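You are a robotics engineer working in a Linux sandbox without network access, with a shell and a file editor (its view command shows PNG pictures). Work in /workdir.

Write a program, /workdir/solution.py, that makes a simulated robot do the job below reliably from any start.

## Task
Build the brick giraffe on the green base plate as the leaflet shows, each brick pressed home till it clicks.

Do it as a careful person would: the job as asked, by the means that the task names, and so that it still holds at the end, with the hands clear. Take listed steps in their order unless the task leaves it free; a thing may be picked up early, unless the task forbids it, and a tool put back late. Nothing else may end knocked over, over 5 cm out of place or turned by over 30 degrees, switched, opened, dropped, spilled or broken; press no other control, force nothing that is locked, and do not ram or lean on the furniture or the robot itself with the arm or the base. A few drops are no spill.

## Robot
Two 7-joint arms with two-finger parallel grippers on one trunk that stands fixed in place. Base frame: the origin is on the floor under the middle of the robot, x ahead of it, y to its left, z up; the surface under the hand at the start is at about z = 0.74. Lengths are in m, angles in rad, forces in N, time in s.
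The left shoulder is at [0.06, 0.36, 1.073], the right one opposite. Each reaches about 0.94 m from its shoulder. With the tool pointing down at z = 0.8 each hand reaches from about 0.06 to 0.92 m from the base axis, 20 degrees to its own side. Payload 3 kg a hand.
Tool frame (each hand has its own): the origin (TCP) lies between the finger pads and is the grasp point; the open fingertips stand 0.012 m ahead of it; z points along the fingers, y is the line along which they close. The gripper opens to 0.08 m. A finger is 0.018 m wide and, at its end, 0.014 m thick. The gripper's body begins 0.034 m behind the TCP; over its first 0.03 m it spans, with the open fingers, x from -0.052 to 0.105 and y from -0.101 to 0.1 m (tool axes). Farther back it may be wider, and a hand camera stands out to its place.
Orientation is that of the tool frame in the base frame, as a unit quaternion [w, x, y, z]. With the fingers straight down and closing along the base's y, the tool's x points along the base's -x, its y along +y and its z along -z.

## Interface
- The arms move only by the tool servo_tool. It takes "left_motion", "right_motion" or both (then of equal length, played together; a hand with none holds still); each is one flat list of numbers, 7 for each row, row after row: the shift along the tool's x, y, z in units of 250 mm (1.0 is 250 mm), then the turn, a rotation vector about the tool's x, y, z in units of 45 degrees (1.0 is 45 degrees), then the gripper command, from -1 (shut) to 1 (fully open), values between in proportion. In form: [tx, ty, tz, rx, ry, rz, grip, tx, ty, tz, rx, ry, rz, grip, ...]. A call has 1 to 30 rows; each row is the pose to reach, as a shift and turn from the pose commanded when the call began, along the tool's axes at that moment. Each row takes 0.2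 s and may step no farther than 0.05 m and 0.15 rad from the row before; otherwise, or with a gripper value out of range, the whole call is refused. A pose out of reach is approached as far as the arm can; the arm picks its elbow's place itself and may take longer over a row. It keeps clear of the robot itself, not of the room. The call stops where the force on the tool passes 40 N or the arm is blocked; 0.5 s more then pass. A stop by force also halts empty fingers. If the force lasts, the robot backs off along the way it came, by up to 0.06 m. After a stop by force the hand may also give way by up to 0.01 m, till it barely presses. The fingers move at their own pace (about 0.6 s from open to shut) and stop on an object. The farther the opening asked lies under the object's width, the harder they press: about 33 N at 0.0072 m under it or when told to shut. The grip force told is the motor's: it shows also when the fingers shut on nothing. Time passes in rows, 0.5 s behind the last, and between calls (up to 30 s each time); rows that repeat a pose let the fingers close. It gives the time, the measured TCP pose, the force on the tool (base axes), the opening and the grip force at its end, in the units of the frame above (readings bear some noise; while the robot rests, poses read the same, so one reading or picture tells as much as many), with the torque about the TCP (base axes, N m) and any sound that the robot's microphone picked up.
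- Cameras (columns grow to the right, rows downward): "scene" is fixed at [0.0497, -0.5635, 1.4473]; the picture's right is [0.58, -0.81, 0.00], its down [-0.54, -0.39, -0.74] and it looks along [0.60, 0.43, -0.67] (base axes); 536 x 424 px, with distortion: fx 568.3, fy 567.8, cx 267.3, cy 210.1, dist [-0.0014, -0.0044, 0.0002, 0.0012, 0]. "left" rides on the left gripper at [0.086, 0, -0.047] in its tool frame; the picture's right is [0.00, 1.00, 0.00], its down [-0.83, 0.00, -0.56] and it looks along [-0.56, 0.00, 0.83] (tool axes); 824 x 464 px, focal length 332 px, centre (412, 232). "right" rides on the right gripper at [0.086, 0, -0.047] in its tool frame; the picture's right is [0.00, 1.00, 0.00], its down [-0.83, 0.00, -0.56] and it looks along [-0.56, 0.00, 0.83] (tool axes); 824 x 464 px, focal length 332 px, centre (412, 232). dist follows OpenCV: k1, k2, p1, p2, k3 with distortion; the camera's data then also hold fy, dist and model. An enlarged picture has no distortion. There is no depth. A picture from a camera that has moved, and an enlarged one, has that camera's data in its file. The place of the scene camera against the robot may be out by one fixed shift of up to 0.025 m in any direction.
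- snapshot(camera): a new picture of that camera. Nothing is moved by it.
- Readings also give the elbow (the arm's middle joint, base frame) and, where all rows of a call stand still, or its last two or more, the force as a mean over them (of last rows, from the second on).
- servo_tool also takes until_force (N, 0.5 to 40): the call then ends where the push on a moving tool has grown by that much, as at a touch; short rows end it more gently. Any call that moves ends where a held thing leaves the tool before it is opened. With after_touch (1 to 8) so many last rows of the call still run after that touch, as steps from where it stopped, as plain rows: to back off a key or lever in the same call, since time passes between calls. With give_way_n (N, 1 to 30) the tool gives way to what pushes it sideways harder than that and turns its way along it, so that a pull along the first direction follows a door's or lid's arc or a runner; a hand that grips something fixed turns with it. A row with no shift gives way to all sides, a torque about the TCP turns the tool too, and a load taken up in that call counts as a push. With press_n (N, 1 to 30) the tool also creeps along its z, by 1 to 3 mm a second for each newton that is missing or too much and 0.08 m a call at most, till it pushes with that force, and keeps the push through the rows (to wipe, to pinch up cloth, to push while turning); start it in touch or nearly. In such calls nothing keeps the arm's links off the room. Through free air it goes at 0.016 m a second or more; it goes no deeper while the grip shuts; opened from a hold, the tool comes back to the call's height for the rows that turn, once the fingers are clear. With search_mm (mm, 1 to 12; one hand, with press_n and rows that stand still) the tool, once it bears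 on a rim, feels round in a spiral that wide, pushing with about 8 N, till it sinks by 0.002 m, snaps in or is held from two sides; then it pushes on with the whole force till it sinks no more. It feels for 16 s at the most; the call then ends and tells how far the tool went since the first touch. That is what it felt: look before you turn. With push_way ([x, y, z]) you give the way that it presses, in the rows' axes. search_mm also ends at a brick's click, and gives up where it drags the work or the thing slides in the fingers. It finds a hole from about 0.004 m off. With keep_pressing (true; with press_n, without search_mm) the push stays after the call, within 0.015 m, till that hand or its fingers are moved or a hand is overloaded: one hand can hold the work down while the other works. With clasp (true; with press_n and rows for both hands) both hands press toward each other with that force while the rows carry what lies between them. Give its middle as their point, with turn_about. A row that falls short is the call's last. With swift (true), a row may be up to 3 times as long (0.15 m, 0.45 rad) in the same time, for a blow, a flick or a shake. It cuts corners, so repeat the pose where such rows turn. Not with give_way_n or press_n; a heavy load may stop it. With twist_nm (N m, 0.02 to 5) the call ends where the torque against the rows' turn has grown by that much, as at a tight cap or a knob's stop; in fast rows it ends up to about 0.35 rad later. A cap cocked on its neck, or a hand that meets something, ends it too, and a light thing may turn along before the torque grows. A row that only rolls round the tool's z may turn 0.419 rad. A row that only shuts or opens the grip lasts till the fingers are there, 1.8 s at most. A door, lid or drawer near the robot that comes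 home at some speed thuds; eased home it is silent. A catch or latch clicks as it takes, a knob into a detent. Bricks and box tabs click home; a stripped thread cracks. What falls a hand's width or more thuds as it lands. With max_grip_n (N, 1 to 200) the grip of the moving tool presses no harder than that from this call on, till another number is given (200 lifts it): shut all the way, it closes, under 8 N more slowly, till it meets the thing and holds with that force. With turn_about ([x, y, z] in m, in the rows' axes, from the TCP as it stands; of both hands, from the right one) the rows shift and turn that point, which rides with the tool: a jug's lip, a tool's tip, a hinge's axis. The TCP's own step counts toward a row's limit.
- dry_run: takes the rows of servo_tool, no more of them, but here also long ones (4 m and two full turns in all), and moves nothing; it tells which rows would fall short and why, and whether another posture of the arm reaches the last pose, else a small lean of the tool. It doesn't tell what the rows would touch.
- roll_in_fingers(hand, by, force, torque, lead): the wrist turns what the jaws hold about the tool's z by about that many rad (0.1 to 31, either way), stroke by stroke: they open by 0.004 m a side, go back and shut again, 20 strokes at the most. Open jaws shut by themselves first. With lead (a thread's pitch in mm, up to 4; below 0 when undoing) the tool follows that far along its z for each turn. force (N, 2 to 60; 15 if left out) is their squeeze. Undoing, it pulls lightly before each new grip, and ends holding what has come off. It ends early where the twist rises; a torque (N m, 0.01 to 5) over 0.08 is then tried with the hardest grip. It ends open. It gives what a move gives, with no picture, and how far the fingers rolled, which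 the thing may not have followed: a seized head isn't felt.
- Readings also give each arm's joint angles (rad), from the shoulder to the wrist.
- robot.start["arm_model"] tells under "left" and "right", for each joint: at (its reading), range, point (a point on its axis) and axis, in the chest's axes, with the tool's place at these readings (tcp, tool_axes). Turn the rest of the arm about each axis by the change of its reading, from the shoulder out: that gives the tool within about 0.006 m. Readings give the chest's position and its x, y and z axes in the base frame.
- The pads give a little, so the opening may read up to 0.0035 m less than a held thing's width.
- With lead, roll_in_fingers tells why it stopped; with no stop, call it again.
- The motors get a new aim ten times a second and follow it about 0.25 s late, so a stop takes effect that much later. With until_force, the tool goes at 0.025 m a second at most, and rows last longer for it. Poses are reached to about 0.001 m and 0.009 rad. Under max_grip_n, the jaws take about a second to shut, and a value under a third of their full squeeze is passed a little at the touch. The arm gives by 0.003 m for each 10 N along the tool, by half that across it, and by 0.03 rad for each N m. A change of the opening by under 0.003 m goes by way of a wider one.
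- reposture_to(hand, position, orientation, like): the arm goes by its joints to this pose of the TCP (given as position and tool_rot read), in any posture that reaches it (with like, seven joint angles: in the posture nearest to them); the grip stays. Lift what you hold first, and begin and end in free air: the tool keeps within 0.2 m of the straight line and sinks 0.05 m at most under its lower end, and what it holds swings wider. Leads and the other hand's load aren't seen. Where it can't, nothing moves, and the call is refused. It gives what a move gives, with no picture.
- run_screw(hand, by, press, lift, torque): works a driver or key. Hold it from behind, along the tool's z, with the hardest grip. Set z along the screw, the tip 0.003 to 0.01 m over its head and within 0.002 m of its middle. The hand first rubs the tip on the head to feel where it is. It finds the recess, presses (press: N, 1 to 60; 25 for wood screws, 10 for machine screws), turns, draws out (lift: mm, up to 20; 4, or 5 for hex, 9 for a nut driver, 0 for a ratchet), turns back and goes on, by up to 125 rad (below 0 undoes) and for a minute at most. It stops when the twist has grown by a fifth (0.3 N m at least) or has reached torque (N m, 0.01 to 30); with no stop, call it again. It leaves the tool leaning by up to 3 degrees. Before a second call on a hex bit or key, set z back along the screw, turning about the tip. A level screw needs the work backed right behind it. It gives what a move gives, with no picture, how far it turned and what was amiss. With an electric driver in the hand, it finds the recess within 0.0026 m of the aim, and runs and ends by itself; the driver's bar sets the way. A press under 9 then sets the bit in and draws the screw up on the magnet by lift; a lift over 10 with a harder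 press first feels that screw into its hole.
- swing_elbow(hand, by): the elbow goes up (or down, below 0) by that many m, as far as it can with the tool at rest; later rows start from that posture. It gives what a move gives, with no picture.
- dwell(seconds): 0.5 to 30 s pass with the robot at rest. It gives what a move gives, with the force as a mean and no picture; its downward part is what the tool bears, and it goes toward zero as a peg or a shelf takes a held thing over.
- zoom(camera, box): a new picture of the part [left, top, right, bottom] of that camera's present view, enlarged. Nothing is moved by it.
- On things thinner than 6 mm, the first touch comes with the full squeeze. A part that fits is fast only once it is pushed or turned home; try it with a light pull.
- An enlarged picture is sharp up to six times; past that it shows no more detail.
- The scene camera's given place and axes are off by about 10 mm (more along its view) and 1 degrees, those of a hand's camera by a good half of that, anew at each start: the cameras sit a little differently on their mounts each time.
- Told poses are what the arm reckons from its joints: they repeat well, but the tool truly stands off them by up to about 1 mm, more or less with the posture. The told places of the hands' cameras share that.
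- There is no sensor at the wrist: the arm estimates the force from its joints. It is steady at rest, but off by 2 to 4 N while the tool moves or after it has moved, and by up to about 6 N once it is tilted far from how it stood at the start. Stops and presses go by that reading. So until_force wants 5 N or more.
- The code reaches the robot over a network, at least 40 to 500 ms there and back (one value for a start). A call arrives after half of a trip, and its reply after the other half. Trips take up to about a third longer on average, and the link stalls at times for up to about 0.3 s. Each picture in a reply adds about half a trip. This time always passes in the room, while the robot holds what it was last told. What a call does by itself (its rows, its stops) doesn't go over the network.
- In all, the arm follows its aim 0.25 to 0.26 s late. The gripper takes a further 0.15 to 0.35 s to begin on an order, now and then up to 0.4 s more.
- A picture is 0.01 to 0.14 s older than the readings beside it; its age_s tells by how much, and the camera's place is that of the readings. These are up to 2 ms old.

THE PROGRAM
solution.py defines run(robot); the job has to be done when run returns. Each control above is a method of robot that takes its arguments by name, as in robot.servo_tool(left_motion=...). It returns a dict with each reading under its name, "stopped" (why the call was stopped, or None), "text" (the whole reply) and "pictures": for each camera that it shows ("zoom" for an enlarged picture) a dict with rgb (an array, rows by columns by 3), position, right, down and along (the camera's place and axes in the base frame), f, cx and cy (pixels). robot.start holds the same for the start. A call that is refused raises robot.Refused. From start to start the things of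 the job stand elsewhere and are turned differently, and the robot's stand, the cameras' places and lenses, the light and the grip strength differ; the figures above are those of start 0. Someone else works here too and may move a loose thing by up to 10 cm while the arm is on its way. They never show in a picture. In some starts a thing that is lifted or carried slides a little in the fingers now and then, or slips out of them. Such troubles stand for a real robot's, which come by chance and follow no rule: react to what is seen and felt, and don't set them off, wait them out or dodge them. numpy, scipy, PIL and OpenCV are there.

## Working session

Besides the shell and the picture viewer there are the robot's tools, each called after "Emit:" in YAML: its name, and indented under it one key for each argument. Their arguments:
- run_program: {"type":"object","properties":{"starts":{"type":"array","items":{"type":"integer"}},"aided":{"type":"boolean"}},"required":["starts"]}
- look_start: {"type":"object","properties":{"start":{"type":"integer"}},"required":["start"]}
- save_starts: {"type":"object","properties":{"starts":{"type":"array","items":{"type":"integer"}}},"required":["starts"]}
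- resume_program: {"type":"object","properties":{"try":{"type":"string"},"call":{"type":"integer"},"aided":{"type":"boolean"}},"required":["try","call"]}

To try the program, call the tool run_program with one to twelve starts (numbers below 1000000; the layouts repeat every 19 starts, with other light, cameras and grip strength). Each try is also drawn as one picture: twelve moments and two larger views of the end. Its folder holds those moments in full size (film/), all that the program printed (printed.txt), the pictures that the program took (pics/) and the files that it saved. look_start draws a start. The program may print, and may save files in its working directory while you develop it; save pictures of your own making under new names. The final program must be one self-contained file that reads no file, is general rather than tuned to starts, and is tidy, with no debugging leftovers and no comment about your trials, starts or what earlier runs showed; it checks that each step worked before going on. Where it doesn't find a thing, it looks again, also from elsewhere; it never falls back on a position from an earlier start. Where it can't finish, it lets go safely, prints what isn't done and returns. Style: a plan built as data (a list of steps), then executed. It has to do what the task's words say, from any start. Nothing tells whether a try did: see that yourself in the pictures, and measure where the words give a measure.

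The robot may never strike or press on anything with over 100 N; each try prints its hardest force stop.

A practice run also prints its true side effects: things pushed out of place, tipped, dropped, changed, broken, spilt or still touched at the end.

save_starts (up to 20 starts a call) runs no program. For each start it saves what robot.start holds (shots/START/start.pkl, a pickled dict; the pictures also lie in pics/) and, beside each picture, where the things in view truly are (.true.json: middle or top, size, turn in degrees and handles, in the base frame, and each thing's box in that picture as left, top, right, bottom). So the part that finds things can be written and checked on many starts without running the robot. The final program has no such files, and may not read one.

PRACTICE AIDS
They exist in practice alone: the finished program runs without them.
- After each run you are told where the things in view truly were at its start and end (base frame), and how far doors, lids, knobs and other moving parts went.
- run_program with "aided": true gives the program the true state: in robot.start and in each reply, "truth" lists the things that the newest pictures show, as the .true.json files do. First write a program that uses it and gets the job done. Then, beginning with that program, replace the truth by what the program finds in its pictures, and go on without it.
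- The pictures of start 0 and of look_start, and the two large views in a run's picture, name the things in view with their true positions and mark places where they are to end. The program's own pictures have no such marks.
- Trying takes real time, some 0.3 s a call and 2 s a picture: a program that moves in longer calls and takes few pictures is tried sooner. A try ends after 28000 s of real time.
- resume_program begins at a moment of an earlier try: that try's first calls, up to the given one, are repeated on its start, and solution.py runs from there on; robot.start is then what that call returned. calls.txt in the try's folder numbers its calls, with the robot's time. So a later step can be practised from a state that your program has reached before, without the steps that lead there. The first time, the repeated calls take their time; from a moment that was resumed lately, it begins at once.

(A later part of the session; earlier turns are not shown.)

```bash
cd /workdir; cat dev/src/b_vision.py dev/src/c_find.py
```

```text
# ------------------------------------------------------------------------------------ pictures

Outline = namedtuple("Outline", "points pixels normals lengths")
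Fit = namedtuple("Fit", "pose support seen")


class Picture:
    """A hand camera's picture with the camera's pose and what of the hand stands in its way."""

    def __init__(self, data, tool, mount, opening):
        self.rgb = np.asarray(data["rgb"], np.float32)
        self.focal, self.centre = data["f"], np.array([data["cx"], data["cy"]])
        self.size = np.array(self.rgb.shape[1::-1])
        self.tool, self.camera = tool, tool @ mount
        self.fingers = [apply(tool, c) for c in finger_corners(opening)]
        self.blockers = np.array([solid(c) for c in self.fingers])
        self.smooth = cv2.GaussianBlur(self.rgb, (0, 0), 0.7)
        self.directions = {}

    @property
    def eye(self):
        return self.camera[:3, 3]

    def project(self, points):
        local = apply(inverse(self.camera), points)
        return local[..., :2] / np.maximum(local[..., 2:], 0.005) * self.focal + self.centre

    def on_level(self, pixels, z):
        """Where the pixels' rays meet the level z."""
        flat = (np.asarray(pixels, float) - self.centre) / self.focal
        rays = np.concatenate([flat, np.ones_like(flat[..., :1])], -1) @ self.camera[:3, :3].T
        return self.eye + rays * (z - self.eye[2]) / np.minimum(rays[..., 2:], -0.05)

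    def scale(self, point):
        """Pixels to the metre at the point."""
        return self.focal / max((point - self.eye) @ self.camera[:3, 2], 0.02)

    def holds(self, pixels, margin=3):
        return ((pixels >= margin) & (pixels < self.size - margin)).all(-1)

    def silhouette(self, corners):
        mask = np.zeros(self.size[::-1], np.uint8)
        hull = cv2.convexHull(np.round(self.project(corners) * 8).astype(np.int32))
        return cv2.fillConvexPoly(mask, hull, 1, shift=3) > 0

    def free(self):
        """The pixels that the fingers leave free."""
        return ~grown(np.any([self.silhouette(c) for c in self.fingers], 0), round(self.focal / 40))

    def edge_directions(self, shrink):
        """For each pixel the doubled angle of its edge, as a vector no longer than 1."""
        if shrink not in self.directions:
            image = cv2.resize(self.smooth, None, fx=1 / shrink, fy=1 / shrink, interpolation=cv2.INTER_AREA)
            gx, gy = (cv2.Sobel(image, -1, dx, 1 - dx) / 8 for dx in (1, 0))
            xx, yy, xy = (gx * gx).sum(2), (gy * gy).sum(2), (gx * gy).sum(2)
            floor = 4 * np.percentile(xx + yy, 40) + 4
            self.directions[shrink] = np.dstack([xx - yy, 2 * xy]) / (xx + yy + floor)[..., None]
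        return self.directions[shrink]

    def outline(self, shape, T, blockers=()):
        """The edges of the shape at pose T that this picture should show."""
        eye = apply(inverse(T), self.eye)
        edges = [shape[:3]]
        for foot in shape.rounds:
            across = np.cross(eye - foot, [0, 0, 1])
            across *= HORN_RADIUS / np.linalg.norm(across)
            edges += [segment(foot + s * across, foot + s * across + [0, 0, LAYER]) for s in (-1, 1)]
        points, tangents, lengths = (np.concatenate(part) for part in zip(*edges))
        keep = self.holds(self.project(apply(T, points)))
        solids = np.concatenate([shape.solids] + [b @ T for b in (self.blockers, *blockers)])
        keep[keep] = unblocked(points[keep], eye, solids)
        world = apply(T, points[keep])
        pixels = self.project(world)
        along = self.project(world + 1e-4 * tangents[keep] @ T[:3, :3].T) - pixels
        span = np.linalg.norm(along, axis=1) + 1e-9
        seen = lengths[keep] * np.minimum(span / 1e-4 / self.scale(T[:3, 3] + shape.points.mean(0) @ T[:3, :3].T), 1)
        return Outline(world, pixels, along[:, ::-1] * [1, -1] / span[:, None], seen)

    def nearest_edges(self, outline, reach):
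        """How far along its normal each sample finds an edge, in pixels, and that edge's contrast."""
        steps = np.arange(-np.ceil(reach) - 1, np.ceil(reach) + 1.25, 0.5)
        profile = 0
        for aside in (-1.2, 0, 1.2):
            start = outline.pixels + aside * outline.normals[:, ::-1] * [1, -1]
            grid = (start[:, None] + steps[:, None] * outline.normals[:, None]).astype(np.float32)
            profile = profile + cv2.remap(self.smooth, grid, None, cv2.INTER_CUBIC, None, cv2.BORDER_REPLICATE) / 3
        slope, steps = np.linalg.norm(profile[:, 2:] - profile[:, :-2], axis=2), steps[2:-2]
        before, here, after = slope[:, :-2], slope[:, 1:-1], slope[:, 2:]
        merit = np.where((here > before) & (here >= after), here * np.exp(-1.4 * (steps / reach) ** 2), 0)
        best = np.arange(len(merit)), merit.argmax(1)
        bend = np.minimum(before[best] - 2 * here[best] + after[best], -1e-6)
        offset = steps[best[1]] + np.clip(0.25 * (before[best] - after[best]) / bend, -0.25, 0.25)
        return offset, np.where(merit[best] > 0, here[best], 0)

    def support(self, outline):
        """How well the picture bears the outline out: about 0 by chance, toward 1 at best."""
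        if len(outline.pixels) < 10:
            return 0.0
        shrink = self.shrink_for(outline.points.mean(0), 4000)
        grid = ((outline.pixels[:, None] + 0.5) / shrink - 0.5).astype(np.float32)
        found = cv2.remap(self.edge_directions(shrink), grid, None, cv2.INTER_LINEAR)[:, 0]
        return float(np.average((found * doubled(outline.normals)).sum(1), weights=outline.lengths + 1e-9))

    def shrink_for(self, point, scale):
        return max(1, round(self.scale(point) / scale))


def grown(mask, radius):
    disc = cv2.getStructuringElement(cv2.MORPH_ELLIPSE, (2 * radius + 1, 2 * radius + 1))
    return cv2.dilate(mask.astype(np.uint8), disc) > 0


def doubled(normals):
    return np.column_stack([normals[:, 0] ** 2 - normals[:, 1] ** 2, 2 * normals[:, 0] * normals[:, 1]])


# ---------------------------------------------------------------- fitting shapes to pictures

# How far a fit may plausibly stray from its first guess: turns about x, y, z, shifts along them.
STANDING = np.array([1e-5, 1e-5, 0.2, 0.02, 0.02, 0.003])
LYING = np.array([0.005, 0.005, 0.2, 0.02, 0.02, 0.01])
ANYHOW = np.array([0.1, 0.1, 0.1, 0.01, 0.01, 0.01])
CONVINCING = 0.7


def match(picture, shape, T, radius, blockers=()):
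    """Slides the outline over the picture; gives its best merit and the level shift that it takes."""
    outline = picture.outline(shape, T, blockers)
    if len(outline.pixels) < 10:
        return -np.inf, T
    middle = outline.points.mean(0)
    shrink = picture.shrink_for(middle, 1500)
    reach = int(np.ceil(radius * picture.scale(middle) / shrink))
    key = shrink, reach
    if key not in picture.directions:
        soft = cv2.GaussianBlur(picture.edge_directions(shrink), (0, 0), 0.6)
        picture.directions[key] = np.pad(soft, ((reach, reach + 2), (reach, reach + 2), (0, 0)))
    side = 2 * reach + 1
    windows = np.lib.stride_tricks.sliding_window_view(picture.directions[key], (side, side), (0, 1))
    u, v = np.round((outline.pixels + 0.5) / shrink - 0.5).astype(int).T
    weights = (doubled(outline.normals) * outline.lengths[:, None]).astype(np.float32)
    merit = sum(np.tensordot(weights[k:k + 200], windows[v[k:k + 200], u[k:k + 200]], 2)
                for k in range(0, len(u), 200))
    row, column = np.unravel_index(merit.argmax(), merit.shape)
    pixel = picture.project(middle) + shrink * (np.array([column, row]) - reach)
    return merit.max() - 0.2 * outline.lengths.sum(), shift(*picture.on_level(pixel, middle[2]) - middle) @ T


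def refine(picture, shape, start, freedom, blockers=(), reaches=(1.5, 1.2, 0.8, 0.5, 0.4, 0.4)):
    """Moves the shape till its edges lie on the picture's; reaches are in mm."""
    T, stiffness = start, np.diag(freedom ** -2.0)
    if shape is shape_of("horn"):
        stiffness[:3, :3] += 1e8 * np.outer(T[:3, 2], T[:3, 2])
    for reach in reaches:
        outline = picture.outline(shape, T, blockers)
        if len(outline.pixels) < 10:
            return Fit(T, 0.0, 0.0)
        pixels = max(reach * 1e-3 * picture.scale(outline.points.mean(0)), 1.3)
        offset, contrast = picture.nearest_edges(outline, pixels)
        local = apply(inverse(picture.camera), outline.points)
        pull = np.column_stack([outline.normals, -(outline.normals * local[:, :2]).sum(1) / local[:, 2]])
        pull = pull * picture.focal / local[:, 2:] @ picture.camera[:3, :3].T
        jacobian = np.hstack([np.cross(outline.points - T[:3, 3], pull), pull])
        trust = contrast ** 2 / (contrast ** 2 + 8.0 ** 2) * np.minimum(outline.lengths / 0.0015, 1)
        strayed = np.concatenate([rotvec(T @ inverse(start)), T[:3, 3] - start[:3, 3]])
        change, spread = np.zeros(6), max(0.3 * pixels, 0.35)
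        for _ in range(5):
            weights = trust / (spread ** 2 + (offset - jacobian @ change) ** 2)
            change = np.linalg.solve(jacobian.T * weights @ jacobian + stiffness,
                                     jacobian.T * weights @ offset - stiffness @ strayed)
        T = frame((turn(*change[:3]) @ T)[:3, :3], T[:3, 3] + change[3:])
    outline = picture.outline(shape, T, blockers)
    return Fit(T, picture.support(outline), outline.lengths.sum())


def merit_of(fit):
    return (fit.support - 0.3) * fit.seen


def locate(picture, shape, guesses, radius, freedom=STANDING, blockers=(), tries=2):
    """The best fit of the shape within the radius round any of the guessed poses."""
    matches = sorted((match(picture, shape, T, radius, blockers) for T in guesses), key=lambda m: -m[0])
    fits = [refine(picture, shape, match(picture, shape, T, 0.003, blockers)[1], freedom, blockers)
            for _, T in matches[:tries]]
    return max(fits, key=merit_of)


def on_right_studs(picture, model, fit, freedom, blockers=()):
    """The fit, or one some studs aside if that does better: rows of studs all look alike."""
    for _ in range(4):
        poses = [fit.pose @ shift(x * PITCH, y * PITCH) for x, y in ((1, 0), (-1, 0), (0, 1), (0, -1))]
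        pose = max(poses, key=lambda T: picture.support(picture.outline(model, T, blockers)))
        other = refine(picture, model, pose, freedom, blockers)
        if other.support <= fit.support:
            break
        fit = other
    return fit


def with_lean(picture, kind, fit, blockers=()):
    """The fit of a brick, or a clearly better one in which it leans, as on an edge."""
    if fit.support > CONVINCING:
        return fit
    centre = shift(*apply(fit.pose, centre_of(kind)))
    guesses = [centre @ turn(lean * np.cos(a), lean * np.sin(a)) @ inverse(centre) @ fit.pose
               for lean, count in ((0, 1), (0.17, 6), (0.35, 12)) for a in np.arange(count) * 2 * np.pi / count]
    leaning = locate(picture, shape_of(kind), guesses, 0.008, ANYHOW, blockers, tries=4)
    return leaning if leaning.support > fit.support + 0.08 else fit


def turned(T, angles):
    return [frame((turn(z=a) @ T)[:3, :3], T[:3, 3]) for a in angles]


# ------------------------------------------------------------------------------------- colours

# The range of hue (degrees), saturation and brightness, with the tray's grey taken as white.
COLOURS = {
    "yellow": ((28, 52), (0.64, 1), (0.25, 9)),
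    "light green": ((62, 100), (0.42, 1), (0.2, 9)),
    "green": ((115, 160), (0.3, 1), (0.08, 9)),
    "brown": ((5, 29), (0.26, 0.75), (0.08, 0.6)),
    "black": ((0, 360), (0, 0.25), (0, 0.34)),
    "grey": ((0, 360), (0, 0.14), (0.45, 9)),
    "wood": ((25, 55), (0.2, 0.6), (0.35, 9)),
}


def grey_of(picture):
    """The colour of the bright, least coloured part of the picture."""
    pixels = picture.smooth[picture.free][::7]
    pixels = pixels[pixels.max(1) > np.median(pixels.max(1))]
    saturation = 1 - pixels.min(1) / pixels.max(1)
    return np.median(pixels[saturation <= np.percentile(saturation, 20)], 0)


def colour_masks(picture, tint):
    balanced = picture.smooth / np.float32(tint)
    hsv = cv2.cvtColor(balanced / np.percentile(balanced[picture.free][::7].max(1), 70), cv2.COLOR_RGB2HSV)
    return {name: (cv2.inRange(hsv, *np.transpose(np.float32(ranges))) > 0) & picture.free
            for name, ranges in COLOURS.items()}


def blobs(mask):
    """The pixels of each patch of the mask, largest first."""
    count, labels, stats, _ = cv2.connectedComponentsWithStats(mask.astype(np.uint8))
    return [np.argwhere(labels == k)[:, ::-1] for k in 1 + np.argsort(-stats[1:, 4]) if stats[k, 4] > 30]


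def tidy(mask):
    mask = cv2.morphologyEx(mask.astype(np.uint8), cv2.MORPH_OPEN, np.ones((3, 3)))
    return cv2.morphologyEx(mask, cv2.MORPH_CLOSE, np.ones((5, 5))) > 0


# ------------------------------------------------------------------------------ finding things

TABLE = 0.74
WORKSPACE = np.array([[0.15, -0.8], [1.05, 0.8]])


class Brick:
    """A loose brick; its kind is None where a patch of its colour fits no brick."""

    def __init__(self, colour, kind, pose, merit=0.0):
        self.colour, self.kind, self.pose, self.merit = colour, kind, pose, merit
        self.checked = False

    @property
    def stands(self):
        return self.pose[2, 2] > 0.88

    @property
    def centre(self):
        return apply(self.pose, centre_of(self.kind or "2x2"))

    @property
    def corners(self):
        return apply(self.pose, shape_of(self.kind).corners)


def symmetry(kind):
    """The least turn about its studs' axis that brings the brick into itself."""
    columns, rows, form = KINDS[kind]
    return 2 * np.pi if form == "slope" else np.pi / 2 if columns == rows else np.pi


def all_turns(kind, rest):
    """The turns about the vertical that it takes to try a brick that rests so."""
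    if abs(rest[2, 2]) < 0.99:
        return np.arange(0, 2 * np.pi, 0.0022 / np.linalg.norm(np.r_[half_size(kind), 0.008]))
    return [0.0] if kind == "horn" else np.arange(0, symmetry(kind), 0.0022 / np.linalg.norm(half_size(kind)))


def fills(picture, mask, pixels, kind, pose):
    """Whether the whole brick lies in the picture, has the mask's colour and is not dwarfed by the patch."""
    corners = apply(pose, shape_of(kind).corners)
    inside = picture.silhouette(corners) & picture.free
    return (picture.holds(picture.project(corners), 0).all() and inside.any() and mask[inside].mean() > 0.4
            and (kind != "horn" or inside.sum() > 0.4 * len(pixels)))


def patch_fits(picture, pixels, kind, rests, floors, blockers):
    """The best fit of a brick to a patch for each way to rest on each floor."""
    shape = shape_of(kind)
    for floor, rest in product(floors, rests):
        patch = picture.on_level(pixels, floor + apply(rest, centre_of(kind))[2])
        extent = max(cv2.minAreaRect(patch[:, :2].astype(np.float32))[1])
        length = np.ptp(apply(rest, shape.corners)[:, :2], axis=0).max()
        if length < 1.3 * extent:
            guesses = [upright(*patch.mean(0)[:2], floor, a) @ rest for a in all_turns(kind, rest)]
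            radius = np.clip((extent - length) / 2, 0.008 * min(len(floors), 2), 0.04)
            yield kind, locate(picture, shape, guesses, radius, STANDING, blockers)


def identify(picture, mask, colour, pixels, floors, blockers, closely):
    """The brick that best explains a patch, or None; a close look also allows for fallen ones."""
    def plausible(fits):
        return sorted((f for f in fits if fills(picture, mask, pixels, f[0], f[1].pose)), key=lambda f: -merit_of(f[1]))

    def in_doubt(fits):
        return closely and not (fits and fits[0][1].support > CONVINCING)

    kinds = {step.kind for step in PLAN if step.colour == colour}
    fits = plausible(f for kind in kinds for f in patch_fits(picture, pixels, kind, [np.eye(4)], floors, blockers))
    if in_doubt(fits):
        fits = plausible(fits + [f for kind in kinds
                                 for f in patch_fits(picture, pixels, kind, fallen_poses(kind), floors, blockers)])
    if in_doubt(fits):
        fits = plausible((kind, with_lean(picture, kind, fit, blockers)) for kind, fit in fits[:4])
    return next((Brick(colour, kind, fit.pose, merit_of(fit)) for kind, fit in fits if fit.support > 0.45), None)


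def find_bricks(picture, masks, floors_at, model, focus):
    """All bricks, and other patches of their colours, that the picture shows from steeply above.
    floors_at gives the heights on which a brick at a pixel may rest, model the corners of each brick
    that is built in, and focus the point to look at closely, if any."""
    hidden = np.any([picture.silhouette(c) for c in model] + [np.zeros_like(picture.free)], 0)
    hidden = grown(hidden, 1 + round(0.003 * picture.scale(model[-1][0]))) if model else hidden
    blockers, found = [solid(c)[None] for c in model], []
    for colour in {step.colour for step in PLAN}:
        waiting = blobs(tidy(masks[colour] & ~hidden))
        while waiting:
            pixels = waiting.pop()
            floors = floors_at(picture, pixels.mean(0))
            middle = picture.on_level(pixels.mean(0), floors[0] + LAYER / 2)
            offset = middle - picture.eye
            area = len(pixels) / picture.scale(middle) ** 2
            least = 0.00012 if colour == "black" else 0.0004
            if (not least < area < 0.009 or np.linalg.norm(offset[:2]) > -1.1 * offset[2]
                    or (middle[:2] < WORKSPACE[0]).any() or (middle[:2] > WORKSPACE[1]).any()):
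                continue
            closely = focus is not None and (np.linalg.norm(pixels - picture.project(focus), axis=1).min()
                                             < 0.035 * picture.scale(focus))
            brick = identify(picture, masks[colour], colour, pixels, floors, blockers, closely)
            if brick is None:
                if picture.holds(pixels, 2).all():
                    spot = picture.on_level(pixels.mean(0), floors[-1] + LAYER / 2)
                    found.append(Brick(colour, None, shift(*spot[:2], floors[-1])))
                continue
            found.append(brick)
            rest = np.zeros_like(hidden)
            rest[pixels[:, 1], pixels[:, 0]] = True
            rest &= ~grown(picture.silhouette(brick.corners), 2)
            if rest.sum() < 0.9 * len(pixels):
                waiting += blobs(tidy(rest))
    return found


def find_plate(picture, masks, floor, model):
    """The fit of the plate, with what is built on it, to the picture's green, or None."""
    fits = []
    for pixels in blobs(grown(tidy(masks["green"]), 2))[:3]:
        patch = picture.on_level(pixels, floor + PLATE_THICKNESS)[:, :2]
        middle, sides, angle = cv2.minAreaRect(patch.astype(np.float32))
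        if 0.13 < max(sides) < 0.22 and 0.07 < min(sides) < 0.14:
            guess = upright(*middle, floor, np.radians(angle + 90 * (sides[0] < sides[1])))
            angles = [a + half for a in np.radians(np.arange(-4.5, 5, 1.5)) for half in (0, np.pi)]
            fit = locate(picture, model, turned(guess, angles), 0.012, LYING)
            fits.append(on_right_studs(picture, model, fit, LYING))
    fits = [fit for fit in fits if fit.support > 0.4]
    return max(fits, key=merit_of) if fits else None


def find_tray(pictures, masks, plate):
    """The pose of the middle of the tray's floor and its half sides, or None."""
    floor, border = plate[2, 3], []
    for picture, mask in zip(pictures, masks):
        patches = [(picture.on_level(p[::5], floor), p) for p in blobs(tidy(mask["grey"]))[:6]]
        near = [(np.linalg.norm(points - plate[:3, 3], axis=1) < 0.14).sum() for points, _ in patches]
        if not near or max(near) < 100:
            continue
        pixels = patches[np.argmax(near)][1]
        inside = np.zeros_like(mask["grey"])
        inside[pixels[:, 1], pixels[:, 0]] = True
        edge = inside & grown(~inside, 1) & grown(tidy(mask["wood"]) & ~grown(mask["yellow"], 4), 4)
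        points = picture.on_level(np.argwhere(edge)[:, ::-1], floor)
        border.append(points[np.linalg.norm(points - picture.eye, axis=1) < 0.65, :2])
    if sum(map(len, border)) < 300:
        return None
    border = np.vstack(border)

    def best_sides(yaw):
        local = border @ turn(z=yaw)[:2, :2]
        sides, votes = [], 0
        for values, middle in zip(local.T, plate[:2, 3] @ turn(z=yaw)[:2, :2]):
            for sign in (-1, 1):
                counts, bins = np.histogram(sign * (values - middle), np.arange(0.04, 0.8, 0.002))
                counts = np.convolve(counts, [1, 2, 1], "same")
                sides.append(middle + sign * (bins[counts.argmax()] + 0.001))
                votes += counts.max()
        return votes, yaw, np.reshape(sides, (2, 2))

    _, yaw, sides = max((best_sides(a) for a in np.radians(np.arange(-40, 40, 0.25))), key=lambda found: found[0])
    return turn(z=yaw) @ shift(*sides.mean(1), floor), np.diff(sides)[:, 0] / 2


def find_leaflet(pictures, masks, tray, half):
    """The pose of the middle of the leaflet's foot behind the tray and its half width, or None."""
    xs, ys = half[0] + np.arange(0.012, 0.2, 0.002), np.arange(-half[1] - 0.2, half[1] + 0.2, 0.004)
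    grid = apply(tray, box_corners(xs, ys, (0,))).reshape(len(xs), len(ys), 3)
    foot = []
    for picture, mask in zip(pictures, masks):
        pixels = picture.project(grid).astype(np.float32)
        paper = cv2.remap(tidy(mask["grey"]).astype(np.uint8), pixels, None, cv2.INTER_NEAREST) > 0
        foot += [grid[paper[:, k].argmax(), k, :2] for k in range(len(ys)) if paper[1:, k].any() and not paper[0, k]]
    if len(foot) < 40:
        return None
    foot, lines = np.array(foot), []
    for yaw in heading(tray) + np.radians(np.arange(-30, 30, 0.5)):
        depth, along = (foot @ turn(z=yaw)[:2, :2]).T
        counts, bins = np.histogram(depth, np.arange(depth.min(), depth.max() + 0.012, 0.004))
        middle = bins[np.convolve(counts, [1, 1, 1], "same").argmax()] + 0.002
        on_line = abs(depth - middle) < 0.006
        lines.append((on_line.sum(), yaw, np.median(depth[on_line]), np.percentile(along[on_line], [1, 99])))
    _, yaw, depth, ends = max(lines, key=lambda line: line[0])
    if ends[1] - ends[0] < 0.25:
        return None
    return turn(z=yaw) @ shift(depth, ends.mean(), tray[2, 3]), (ends[1] - ends[0]) / 2 + 0.01
```

```bash
cd /workdir; cat dev/src/d_hand.py dev/src/e_scene.py
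```

```text
# ----------------------------------------------------------------------------------- the hands

DOWN = frame(np.diag([-1.0, 1.0, -1.0]))
WIDE_OPEN = 0.08
WRIST_BACK, WRIST_ASIDE = 0.207, 0.088
LONGEST_STRETCH, NEAREST_WRIST, REACH_RESERVE = 0.71, 0.217, 0.004
WRIST_MIDDLE, WRIST_RANGE = 1.05, 2.55


class Trouble(Exception):
    """A step went wrong in a way that a fresh look and another try may mend."""


class Hand:
    """One arm with its gripper and camera; poses are those of the tool in the base frame."""

    def __init__(self, robot, side, readings):
        self.robot, self.side, self.readings = robot, side, readings
        self.sign = 1 if side == "left" else -1
        self.shoulder = np.array(robot.start["arm_model"][side]["point"][0]) + readings["chest position"]
        told = robot.start["pictures"][side]
        axes = Rotation.from_matrix(np.column_stack([told["right"], told["down"], told["along"]]))
        self.mount = inverse(self.tool) @ frame(axes.as_matrix(), told["position"])
        self.size = np.array(told["rgb"].shape[1::-1])
        self.lens = {name: told[name] for name in ("f", "cx", "cy")}
        self.asked_opening = WIDE_OPEN
        self.tint = np.ones(3)

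    def read(self, name):
        return self.readings[f"{self.side}_{name}"]

    @property
    def tool(self):
        w, x, y, z = self.read("tool_rot")
        return frame(Rotation.from_quat([x, y, z, w]).as_matrix(), self.read("position"))

    @property
    def opening(self):
        return self.read("opening")

    def play(self, poses, **options):
        """Plays the poses as rows of one call."""
        back, rows = inverse(self.tool), []
        for T in poses:
            step = back @ T
            rows += [*step[:3, 3] / 0.25, *rotvec(step) / (np.pi / 4), 2 * self.asked_opening / WIDE_OPEN - 1]
        try:
            reply = self.robot.servo_tool(**{f"{self.side}_motion": [float(v) for v in rows]}, **options)
        except self.robot.Refused as refusal:
            raise Trouble(f"a move was refused: {refusal}") from None
        self.readings.update(reply)
        return reply

    def twist_between(self, A, B):
        """The turn about the vertical from A to B that keeps the last joint in its range."""
        return self.wrist_angle(B) - self.wrist_angle(A) + self.bearing(B) - self.bearing(A)

    def bearing(self, T):
        return np.arctan2(*(T[:2, 3] - self.shoulder[:2])[::-1])

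    def wrist_angle(self, T):
        """The tool's heading against the arm's, from the middle of the wrist's range."""
        return wrap(heading(T) - self.bearing(T) + self.sign * WRIST_MIDDLE)

    def wrist(self, T):
        """Where the forearm ends when the tool is at T."""
        above = apply(T, (0, 0, -WRIST_BACK))
        back = self.shoulder - above
        back -= (back @ T[:3, 2]) * T[:3, 2]
        return above + WRIST_ASIDE * back / np.linalg.norm(back)

    def stretch(self, T):
        return np.linalg.norm(self.wrist(T) - self.shoulder)

    def out_of_reach(self, T, reserve=0.0):
        """How much too far from the shoulder the pose lies; below 0 where it is too near."""
        arm = self.wrist(T) - self.shoulder
        return (max(np.linalg.norm(arm) - LONGEST_STRETCH + reserve, 0)
                - max(NEAREST_WRIST + reserve - np.linalg.norm(arm[:2]), 0))

    def reaches(self, T):
        outward = T[:3, 2] @ turn(z=self.bearing(T))[:3, 0]
        return abs(self.wrist_angle(T)) < WRIST_RANGE and outward < 0.7 and not self.out_of_reach(T, REACH_RESERVE)

    def within_reach(self, T):
        """The pose, shifted toward the shoulder or away from it as far as it takes to reach it."""
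        for _ in range(4):
            if excess := self.out_of_reach(T):
                T = shift(*-excess * turn(z=self.bearing(T))[:3, 0]) @ T
        return T

    def viewpoint(self, point, yaw, tilt, distance):
        """The pose from which the camera looks at the point; a tilt makes it look more steeply."""
        return upright(*point, yaw) @ turn(y=tilt) @ DOWN @ shift(*-apply(self.mount, (0, 0, distance)))

    def path(self, start, goal, pace=0.04):
        """Evenly spaced poses from start (left out) to goal, on a line that bends to stay in reach."""
        twist = self.twist_between(start, goal)
        lean = rotvec(inverse(turn(z=twist) @ start) @ goal)
        way = goal[:3, 3] - start[:3, 3]
        least = 1 + int(max(np.linalg.norm(way) / pace, (abs(twist) + np.linalg.norm(lean)) / 0.14))
        for count in range(least, 2 * least + 2):
            poses = [self.within_reach(frame((turn(z=s * twist) @ start @ turn(*s * lean))[:3, :3], start[:3, 3] + s * way))
                     for s in np.arange(1, count + 1) / count]
            if np.linalg.norm(np.diff([T[:3, 3] for T in (start, *poses)], axis=0), axis=1).max() < 0.046:
                break
        return poses

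    def move(self, *goals, pace=0.04, **options):
        """Goes through the goals, with a short rest at each."""
        poses = [self.tool]
        for goal in goals:
            poses += self.path(poses[-1], goal, pace) + [goal]
        for k in range(1, len(poses), 30):
            reply = self.play(poses[k:k + 30], **options)
            if reply["stopped"]:
                break
        return reply

    def raise_elbow(self):
        """Brings the elbow back over the arm's line, from which it wanders as the wrist turns."""
        aside = (self.read("elbow") - self.shoulder) @ turn(z=self.bearing(self.tool))[:3, 1]
        if abs(aside) > 0.075:
            with contextlib.suppress(self.robot.Refused):
                self.readings.update(self.robot.swing_elbow(hand=self.side, by=0.3))

    def press(self, force):
        """Presses straight down with the force."""
        return self.play([self.tool] * 8, press_n=force, push_way=[float(v) for v in -self.tool[2, :3]])

    def shut(self):
        self.asked_opening = 0
        self.play([self.tool])

    def let_go(self, opening):
        """Opens the fingers and then draws them up."""
        self.asked_opening = min(opening, WIDE_OPEN)
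        self.play([self.tool] + self.path(self.tool, shift(z=0.045) @ self.tool, pace=0.02))

    def look(self, points=None):
        """A new picture: of the whole view, or enlarged round the points."""
        if points is None:
            data = self.robot.snapshot(camera=self.side)["pictures"][self.side]
        else:
            local = apply(inverse(self.tool @ self.mount), points)
            pixels = local[:, :2] / np.maximum(local[:, 2:], 0.01) * self.lens["f"] + [self.lens["cx"], self.lens["cy"]]
            low, high = np.clip([pixels.min(0), pixels.max(0)], 0, self.size)
            size = np.floor(self.size * np.clip(((high - low) / self.size).max(), 0.2, 0.95))
            corner = np.round(np.clip((low + high - size) / 2, 0, self.size - size))
            box = [int(v) for v in (*corner, *(corner + size))]
            data = self.robot.zoom(camera=self.side, box=box)["pictures"]["zoom"]
        return Picture(data, self.tool, self.mount, self.opening)


def solve_mount(mount, sightings, floor):
    """The camera's mount and the plate's pose that best agree with (tool pose, plate in camera) pairs."""
    def unpack(x):
        return mount @ shift(*x[:3]) @ turn(*x[3:6]), upright(*x[6:])

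    def errors(x):
        camera, plate = unpack(x)
        misfits = [inverse(plate) @ tool @ camera @ seen for tool, seen in sightings]
        return np.concatenate([np.r_[m[:3, 3] / 0.0003, rotvec(m) / 0.002] for m in misfits]
                              + [x[:3] / 0.006, x[3:6] / 0.01, (x[8:9] - floor) / 0.0007])

    first = sightings[0][0] @ mount @ sightings[0][1]
    result = least_squares(errors, np.r_[np.zeros(6), first[:3, 3], heading(first)], loss="soft_l1", x_scale=0.01)
    return *unpack(result.x), np.sqrt(np.mean(result.fun[:-7] ** 2))




# ----------------------------------------------------------------- the scene and the room in it

TRAY_THICKNESS = 0.009
RIM_WIDTH, RIM_HEIGHT = 0.005, 0.004
LEAFLET_LENGTH, LEAFLET_LEAN = 0.3, np.radians(30)
FOREARM_DEPTH, FOREARM_WIDTH = 0.075, 0.12


def grid(half, z, spacing):
    return box_corners(*(np.linspace(-h, h, 2 + int(2 * h / spacing)) for h in half), (z,))


@functools.cache
def roof_of(kind):
    """Points all over a brick at the height of its studs; a patch of unknown kind counts as large."""
    if kind is None:
        return grid((0.02, 0.02), 2 * PITCH, 0.006)
    if kind == "horn":
        return circle(0, 0, LAYER + STUD_HEIGHT, HORN_RADIUS, 16)[0]
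    return grid(half_size(kind), shape_of(kind).corners[:, 2].max(), 0.006)


def hand_boxes(shut, opened, margin=0.0, load=None):
    """The low and high corners of boxes, endless toward the wrist, that hold the hand with its
    fingers anywhere between two openings, and its load (corners in the tool's frame)."""
    boxes = [((-0.06, -0.109), (0.048, 0.109), -0.027), ((0.0, -0.038), (0.115, 0.038), -0.027),
             ((-0.095, -0.095), (0.095, 0.095), -0.09)]
    for front, thickness in ((0.0128, 0.0163), (-0.004, 0.021), (-0.012, 0.028), (-0.022, 0.038)):
        inner, outer = shut / 2, opened / 2 + thickness
        boxes += [((-0.0113, inner), (0.0113, outer), front), ((-0.0113, -outer), (0.0113, -inner), front)]
    if load is not None:
        boxes.append((load[:, :2].min(0), load[:, :2].max(0), load[:, 2].max()))
    return (np.array([(*low, -np.inf) for low, _, _ in boxes]) - margin,
            np.array([(*high, front) for _, high, front in boxes]) + margin)


class Scene:
    """What is known of the things on the table."""

    def __init__(self, plate):
        self.plate, self.built, self.bricks = plate, 0, []
        self.tray = self.tray_half = self.leaflet = self.fixtures = None

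    def note_furniture(self, pictures, masks):
        """Finds the tray, and tells whether it did, and the leaflet; where that is not seen, a wide
        one right behind the tray stands for it."""
        found = find_tray(pictures, masks, self.plate)
        if found is None:
            return False
        self.tray, self.tray_half = found
        a, b = self.tray_half + RIM_WIDTH / 2
        rims = [apply(shift(x, y), grid(half, RIM_HEIGHT, 0.006)) for side in (-1, 1)
                for x, y, half in ((side * a, 0, (RIM_WIDTH / 2, b)), (0, side * b, (a, RIM_WIDTH / 2)))]
        foot, half_width = find_leaflet(pictures, masks, *found) or (self.tray @ shift(a + 0.03), b + 0.1)
        sheet = foot @ shift(z=-TRAY_THICKNESS) @ turn(y=LEAFLET_LEAN - np.pi / 2) @ shift(LEAFLET_LENGTH / 2)
        half = LEAFLET_LENGTH / 2, max(half_width, 0.21) + 0.01
        self.leaflet = apply(sheet, np.vstack([grid(half, z, 1) for z in (-0.01, 0)]))
        self.fixtures = np.vstack([apply(self.tray, np.vstack(rims)), apply(sheet, grid(half, 0.003, 0.012))])
        return True

    def note_plate(self, views):
        """Follows the plate if the pictures, with their masks, show that it has been moved."""
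        model = model_after(self.built)
        fits = [find_plate(*view, self.plate[2, 3], model) for view in views
                if view[0].holds(view[0].project(self.plate[:3, 3]), 0)]
        if any(fits):
            pose = max(filter(None, fits), key=merit_of).pose
            if self.built == 0 and pose[:3, 0] @ self.plate[:3, 0] < 0:
                pose = pose @ turn(z=np.pi)
            if gap(pose, self.plate) > 0.003 or abs(wrap(heading(pose) - heading(self.plate))) > 0.03:
                self.plate = upright(*pose[:2, 3], self.plate[2, 3], heading(pose))

    def level(self, points):
        """The height of the tray's floor or of the table under the points."""
        on_tray = (abs(apply(inverse(self.tray), points)[..., :2]) < self.tray_half + RIM_WIDTH).all(-1)
        return self.tray[2, 3] - TRAY_THICKNESS * ~on_tray

    def grounded(self, picture, pose):
        """A brick's pose, slid along the line of sight till it stands on the ground."""
        middle = apply(pose, (0, 0, LAYER / 2))
        return shift(*picture.on_level(picture.project(middle), self.level(middle) + LAYER / 2) - middle) @ pose

    def parking(self, hand):
        """A place to wait over the tray's end, where neither the other arm nor a wall is."""
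        y = self.tray[1, 3] + hand.sign * (self.tray_half[1] + 0.05)
        return upright(0.46, np.clip(y, -0.5, 0.5), 1.1, 0) @ DOWN

    def open_to(self, hand, pose):
        """Whether the place lies well clear of where the other hand waits."""
        return hand.sign * (pose[1, 3] - self.tray[1, 3]) > 0.24 - self.tray_half[1]

    def obstacles(self, without=(), built=None):
        """Points on top of everything but the given bricks, with so many steps built."""
        steps = PLAN[:self.built if built is None else built]
        return np.vstack([self.fixtures, apply(self.plate, roof_of("plate"))]
                         + [apply(self.plate @ seat(step), roof_of(step.kind)) for step in steps]
                         + [apply(b.pose, roof_of(b.kind)) for b in self.bricks if b not in without])

    def room(self, hand, T, boxes, obstacles):
        """How much room the hand at T and its forearm leave, up to 0.01 m; 0 where they touch."""
        low, high = boxes
        corners = apply(T, np.column_stack([np.r_[low[:, 0], high[:, 0]], np.r_[low[:, 1], high[:, 1]],
                                            np.tile(high[:, 2], 2)]))
        if (corners[:, 2] < self.level(corners)).any():
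            return 0.0
        wrist = hand.wrist(T)
        tall = obstacles[obstacles[:, 2] > wrist[2] - FOREARM_DEPTH, :2] - wrist[:2]
        back = -turn(z=hand.bearing(T))[:2, 0]
        if (np.linalg.norm(tall - np.clip(tall @ back, 0, 0.3)[:, None] * back, axis=1) < FOREARM_WIDTH).any():
            return 0.0
        near = (obstacles[:, 2] > corners[:, 2].min() - 0.01) & (abs(obstacles[:, :2] - T[:2, 3]) < 0.25).all(1)
        local = apply(inverse(T), obstacles[near])[:, None]
        outside = np.maximum(np.maximum(low - local, local - high), 0)
        return np.sqrt((outside ** 2).sum(2).min(initial=0.01 ** 2))

    def route(self, hand, goal, load=None):
        """The corners of the lowest free way from where the hand is to the goal."""
        start, obstacles = hand.tool, self.obstacles()
        boxes = hand_boxes(0, max(hand.opening, hand.asked_opening), 0.012, load)
        for height in np.arange(min(start[2, 3], goal[2, 3]), 1.25, 0.02):
            over = [hand.within_reach(shift(z=height - T[2, 3]) @ T) if height > T[2, 3] else T for T in (start, goal)]
            if all(self.room(hand, T, boxes, obstacles) for T in hand.path(*over, pace=0.015)):
                return [T for T in over if T is not start and T is not goal] + [goal]
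        raise Trouble("there is no free way for the hand")

    def note_bricks(self, picture, masks):
        """Takes in the loose bricks of a picture; of two views of one brick the better counts."""
        tower = [apply(self.plate @ seat(step), shape_of(step.kind).corners) for step in PLAN[:self.built]]
        hidden = np.any([picture.silhouette(c) for c in tower] + [np.zeros_like(picture.free)], 0)
        hidden = grown(hidden, 1 + round(0.003 * picture.scale(self.plate[:3, 3])))
        leaflet = solid(self.leaflet)[None]
        for brick in find_bricks(picture, {name: mask & ~hidden for name, mask in masks.items()}, self.level):
            middle = apply(brick.pose, (0, 0, LAYER / 2))
            if not unblocked(middle[None], picture.eye, leaflet)[0]:
                continue
            brick.pose = self.grounded(picture, brick.pose)
            twins = [b for b in self.bricks if gap(b.pose, brick.pose) < 0.012 + max(map(radius_of, (b, brick)))]
            if all(brick.merit > b.merit for b in twins):
                self.bricks = [b for b in self.bricks if b not in twins] + [brick]

    def stock(self):
        """For each colour and kind, how many more bricks are known than the plan still needs."""
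        stock = Counter((brick.colour, brick.kind) for brick in self.bricks)
        stock.subtract((step.colour, step.kind) for step in PLAN[self.built:])
        return stock

    def doubtful(self):
        """The patches and spare bricks that have the colour of a missing brick, the likeliest first."""
        stock = self.stock()
        colours = {colour for colour, _ in -stock}
        found = [b for b in self.bricks if b.colour in colours and stock[b.colour, b.kind] > 0
                 and (abs(apply(inverse(self.tray), b.pose[:3, 3])[:2]) < self.tray_half + 0.25).all()]
        return sorted(found, key=lambda b: (b.merit, gap(b.pose, self.tray)))


def radius_of(brick):
    return half_size(brick.kind or "2x2").mean()
```

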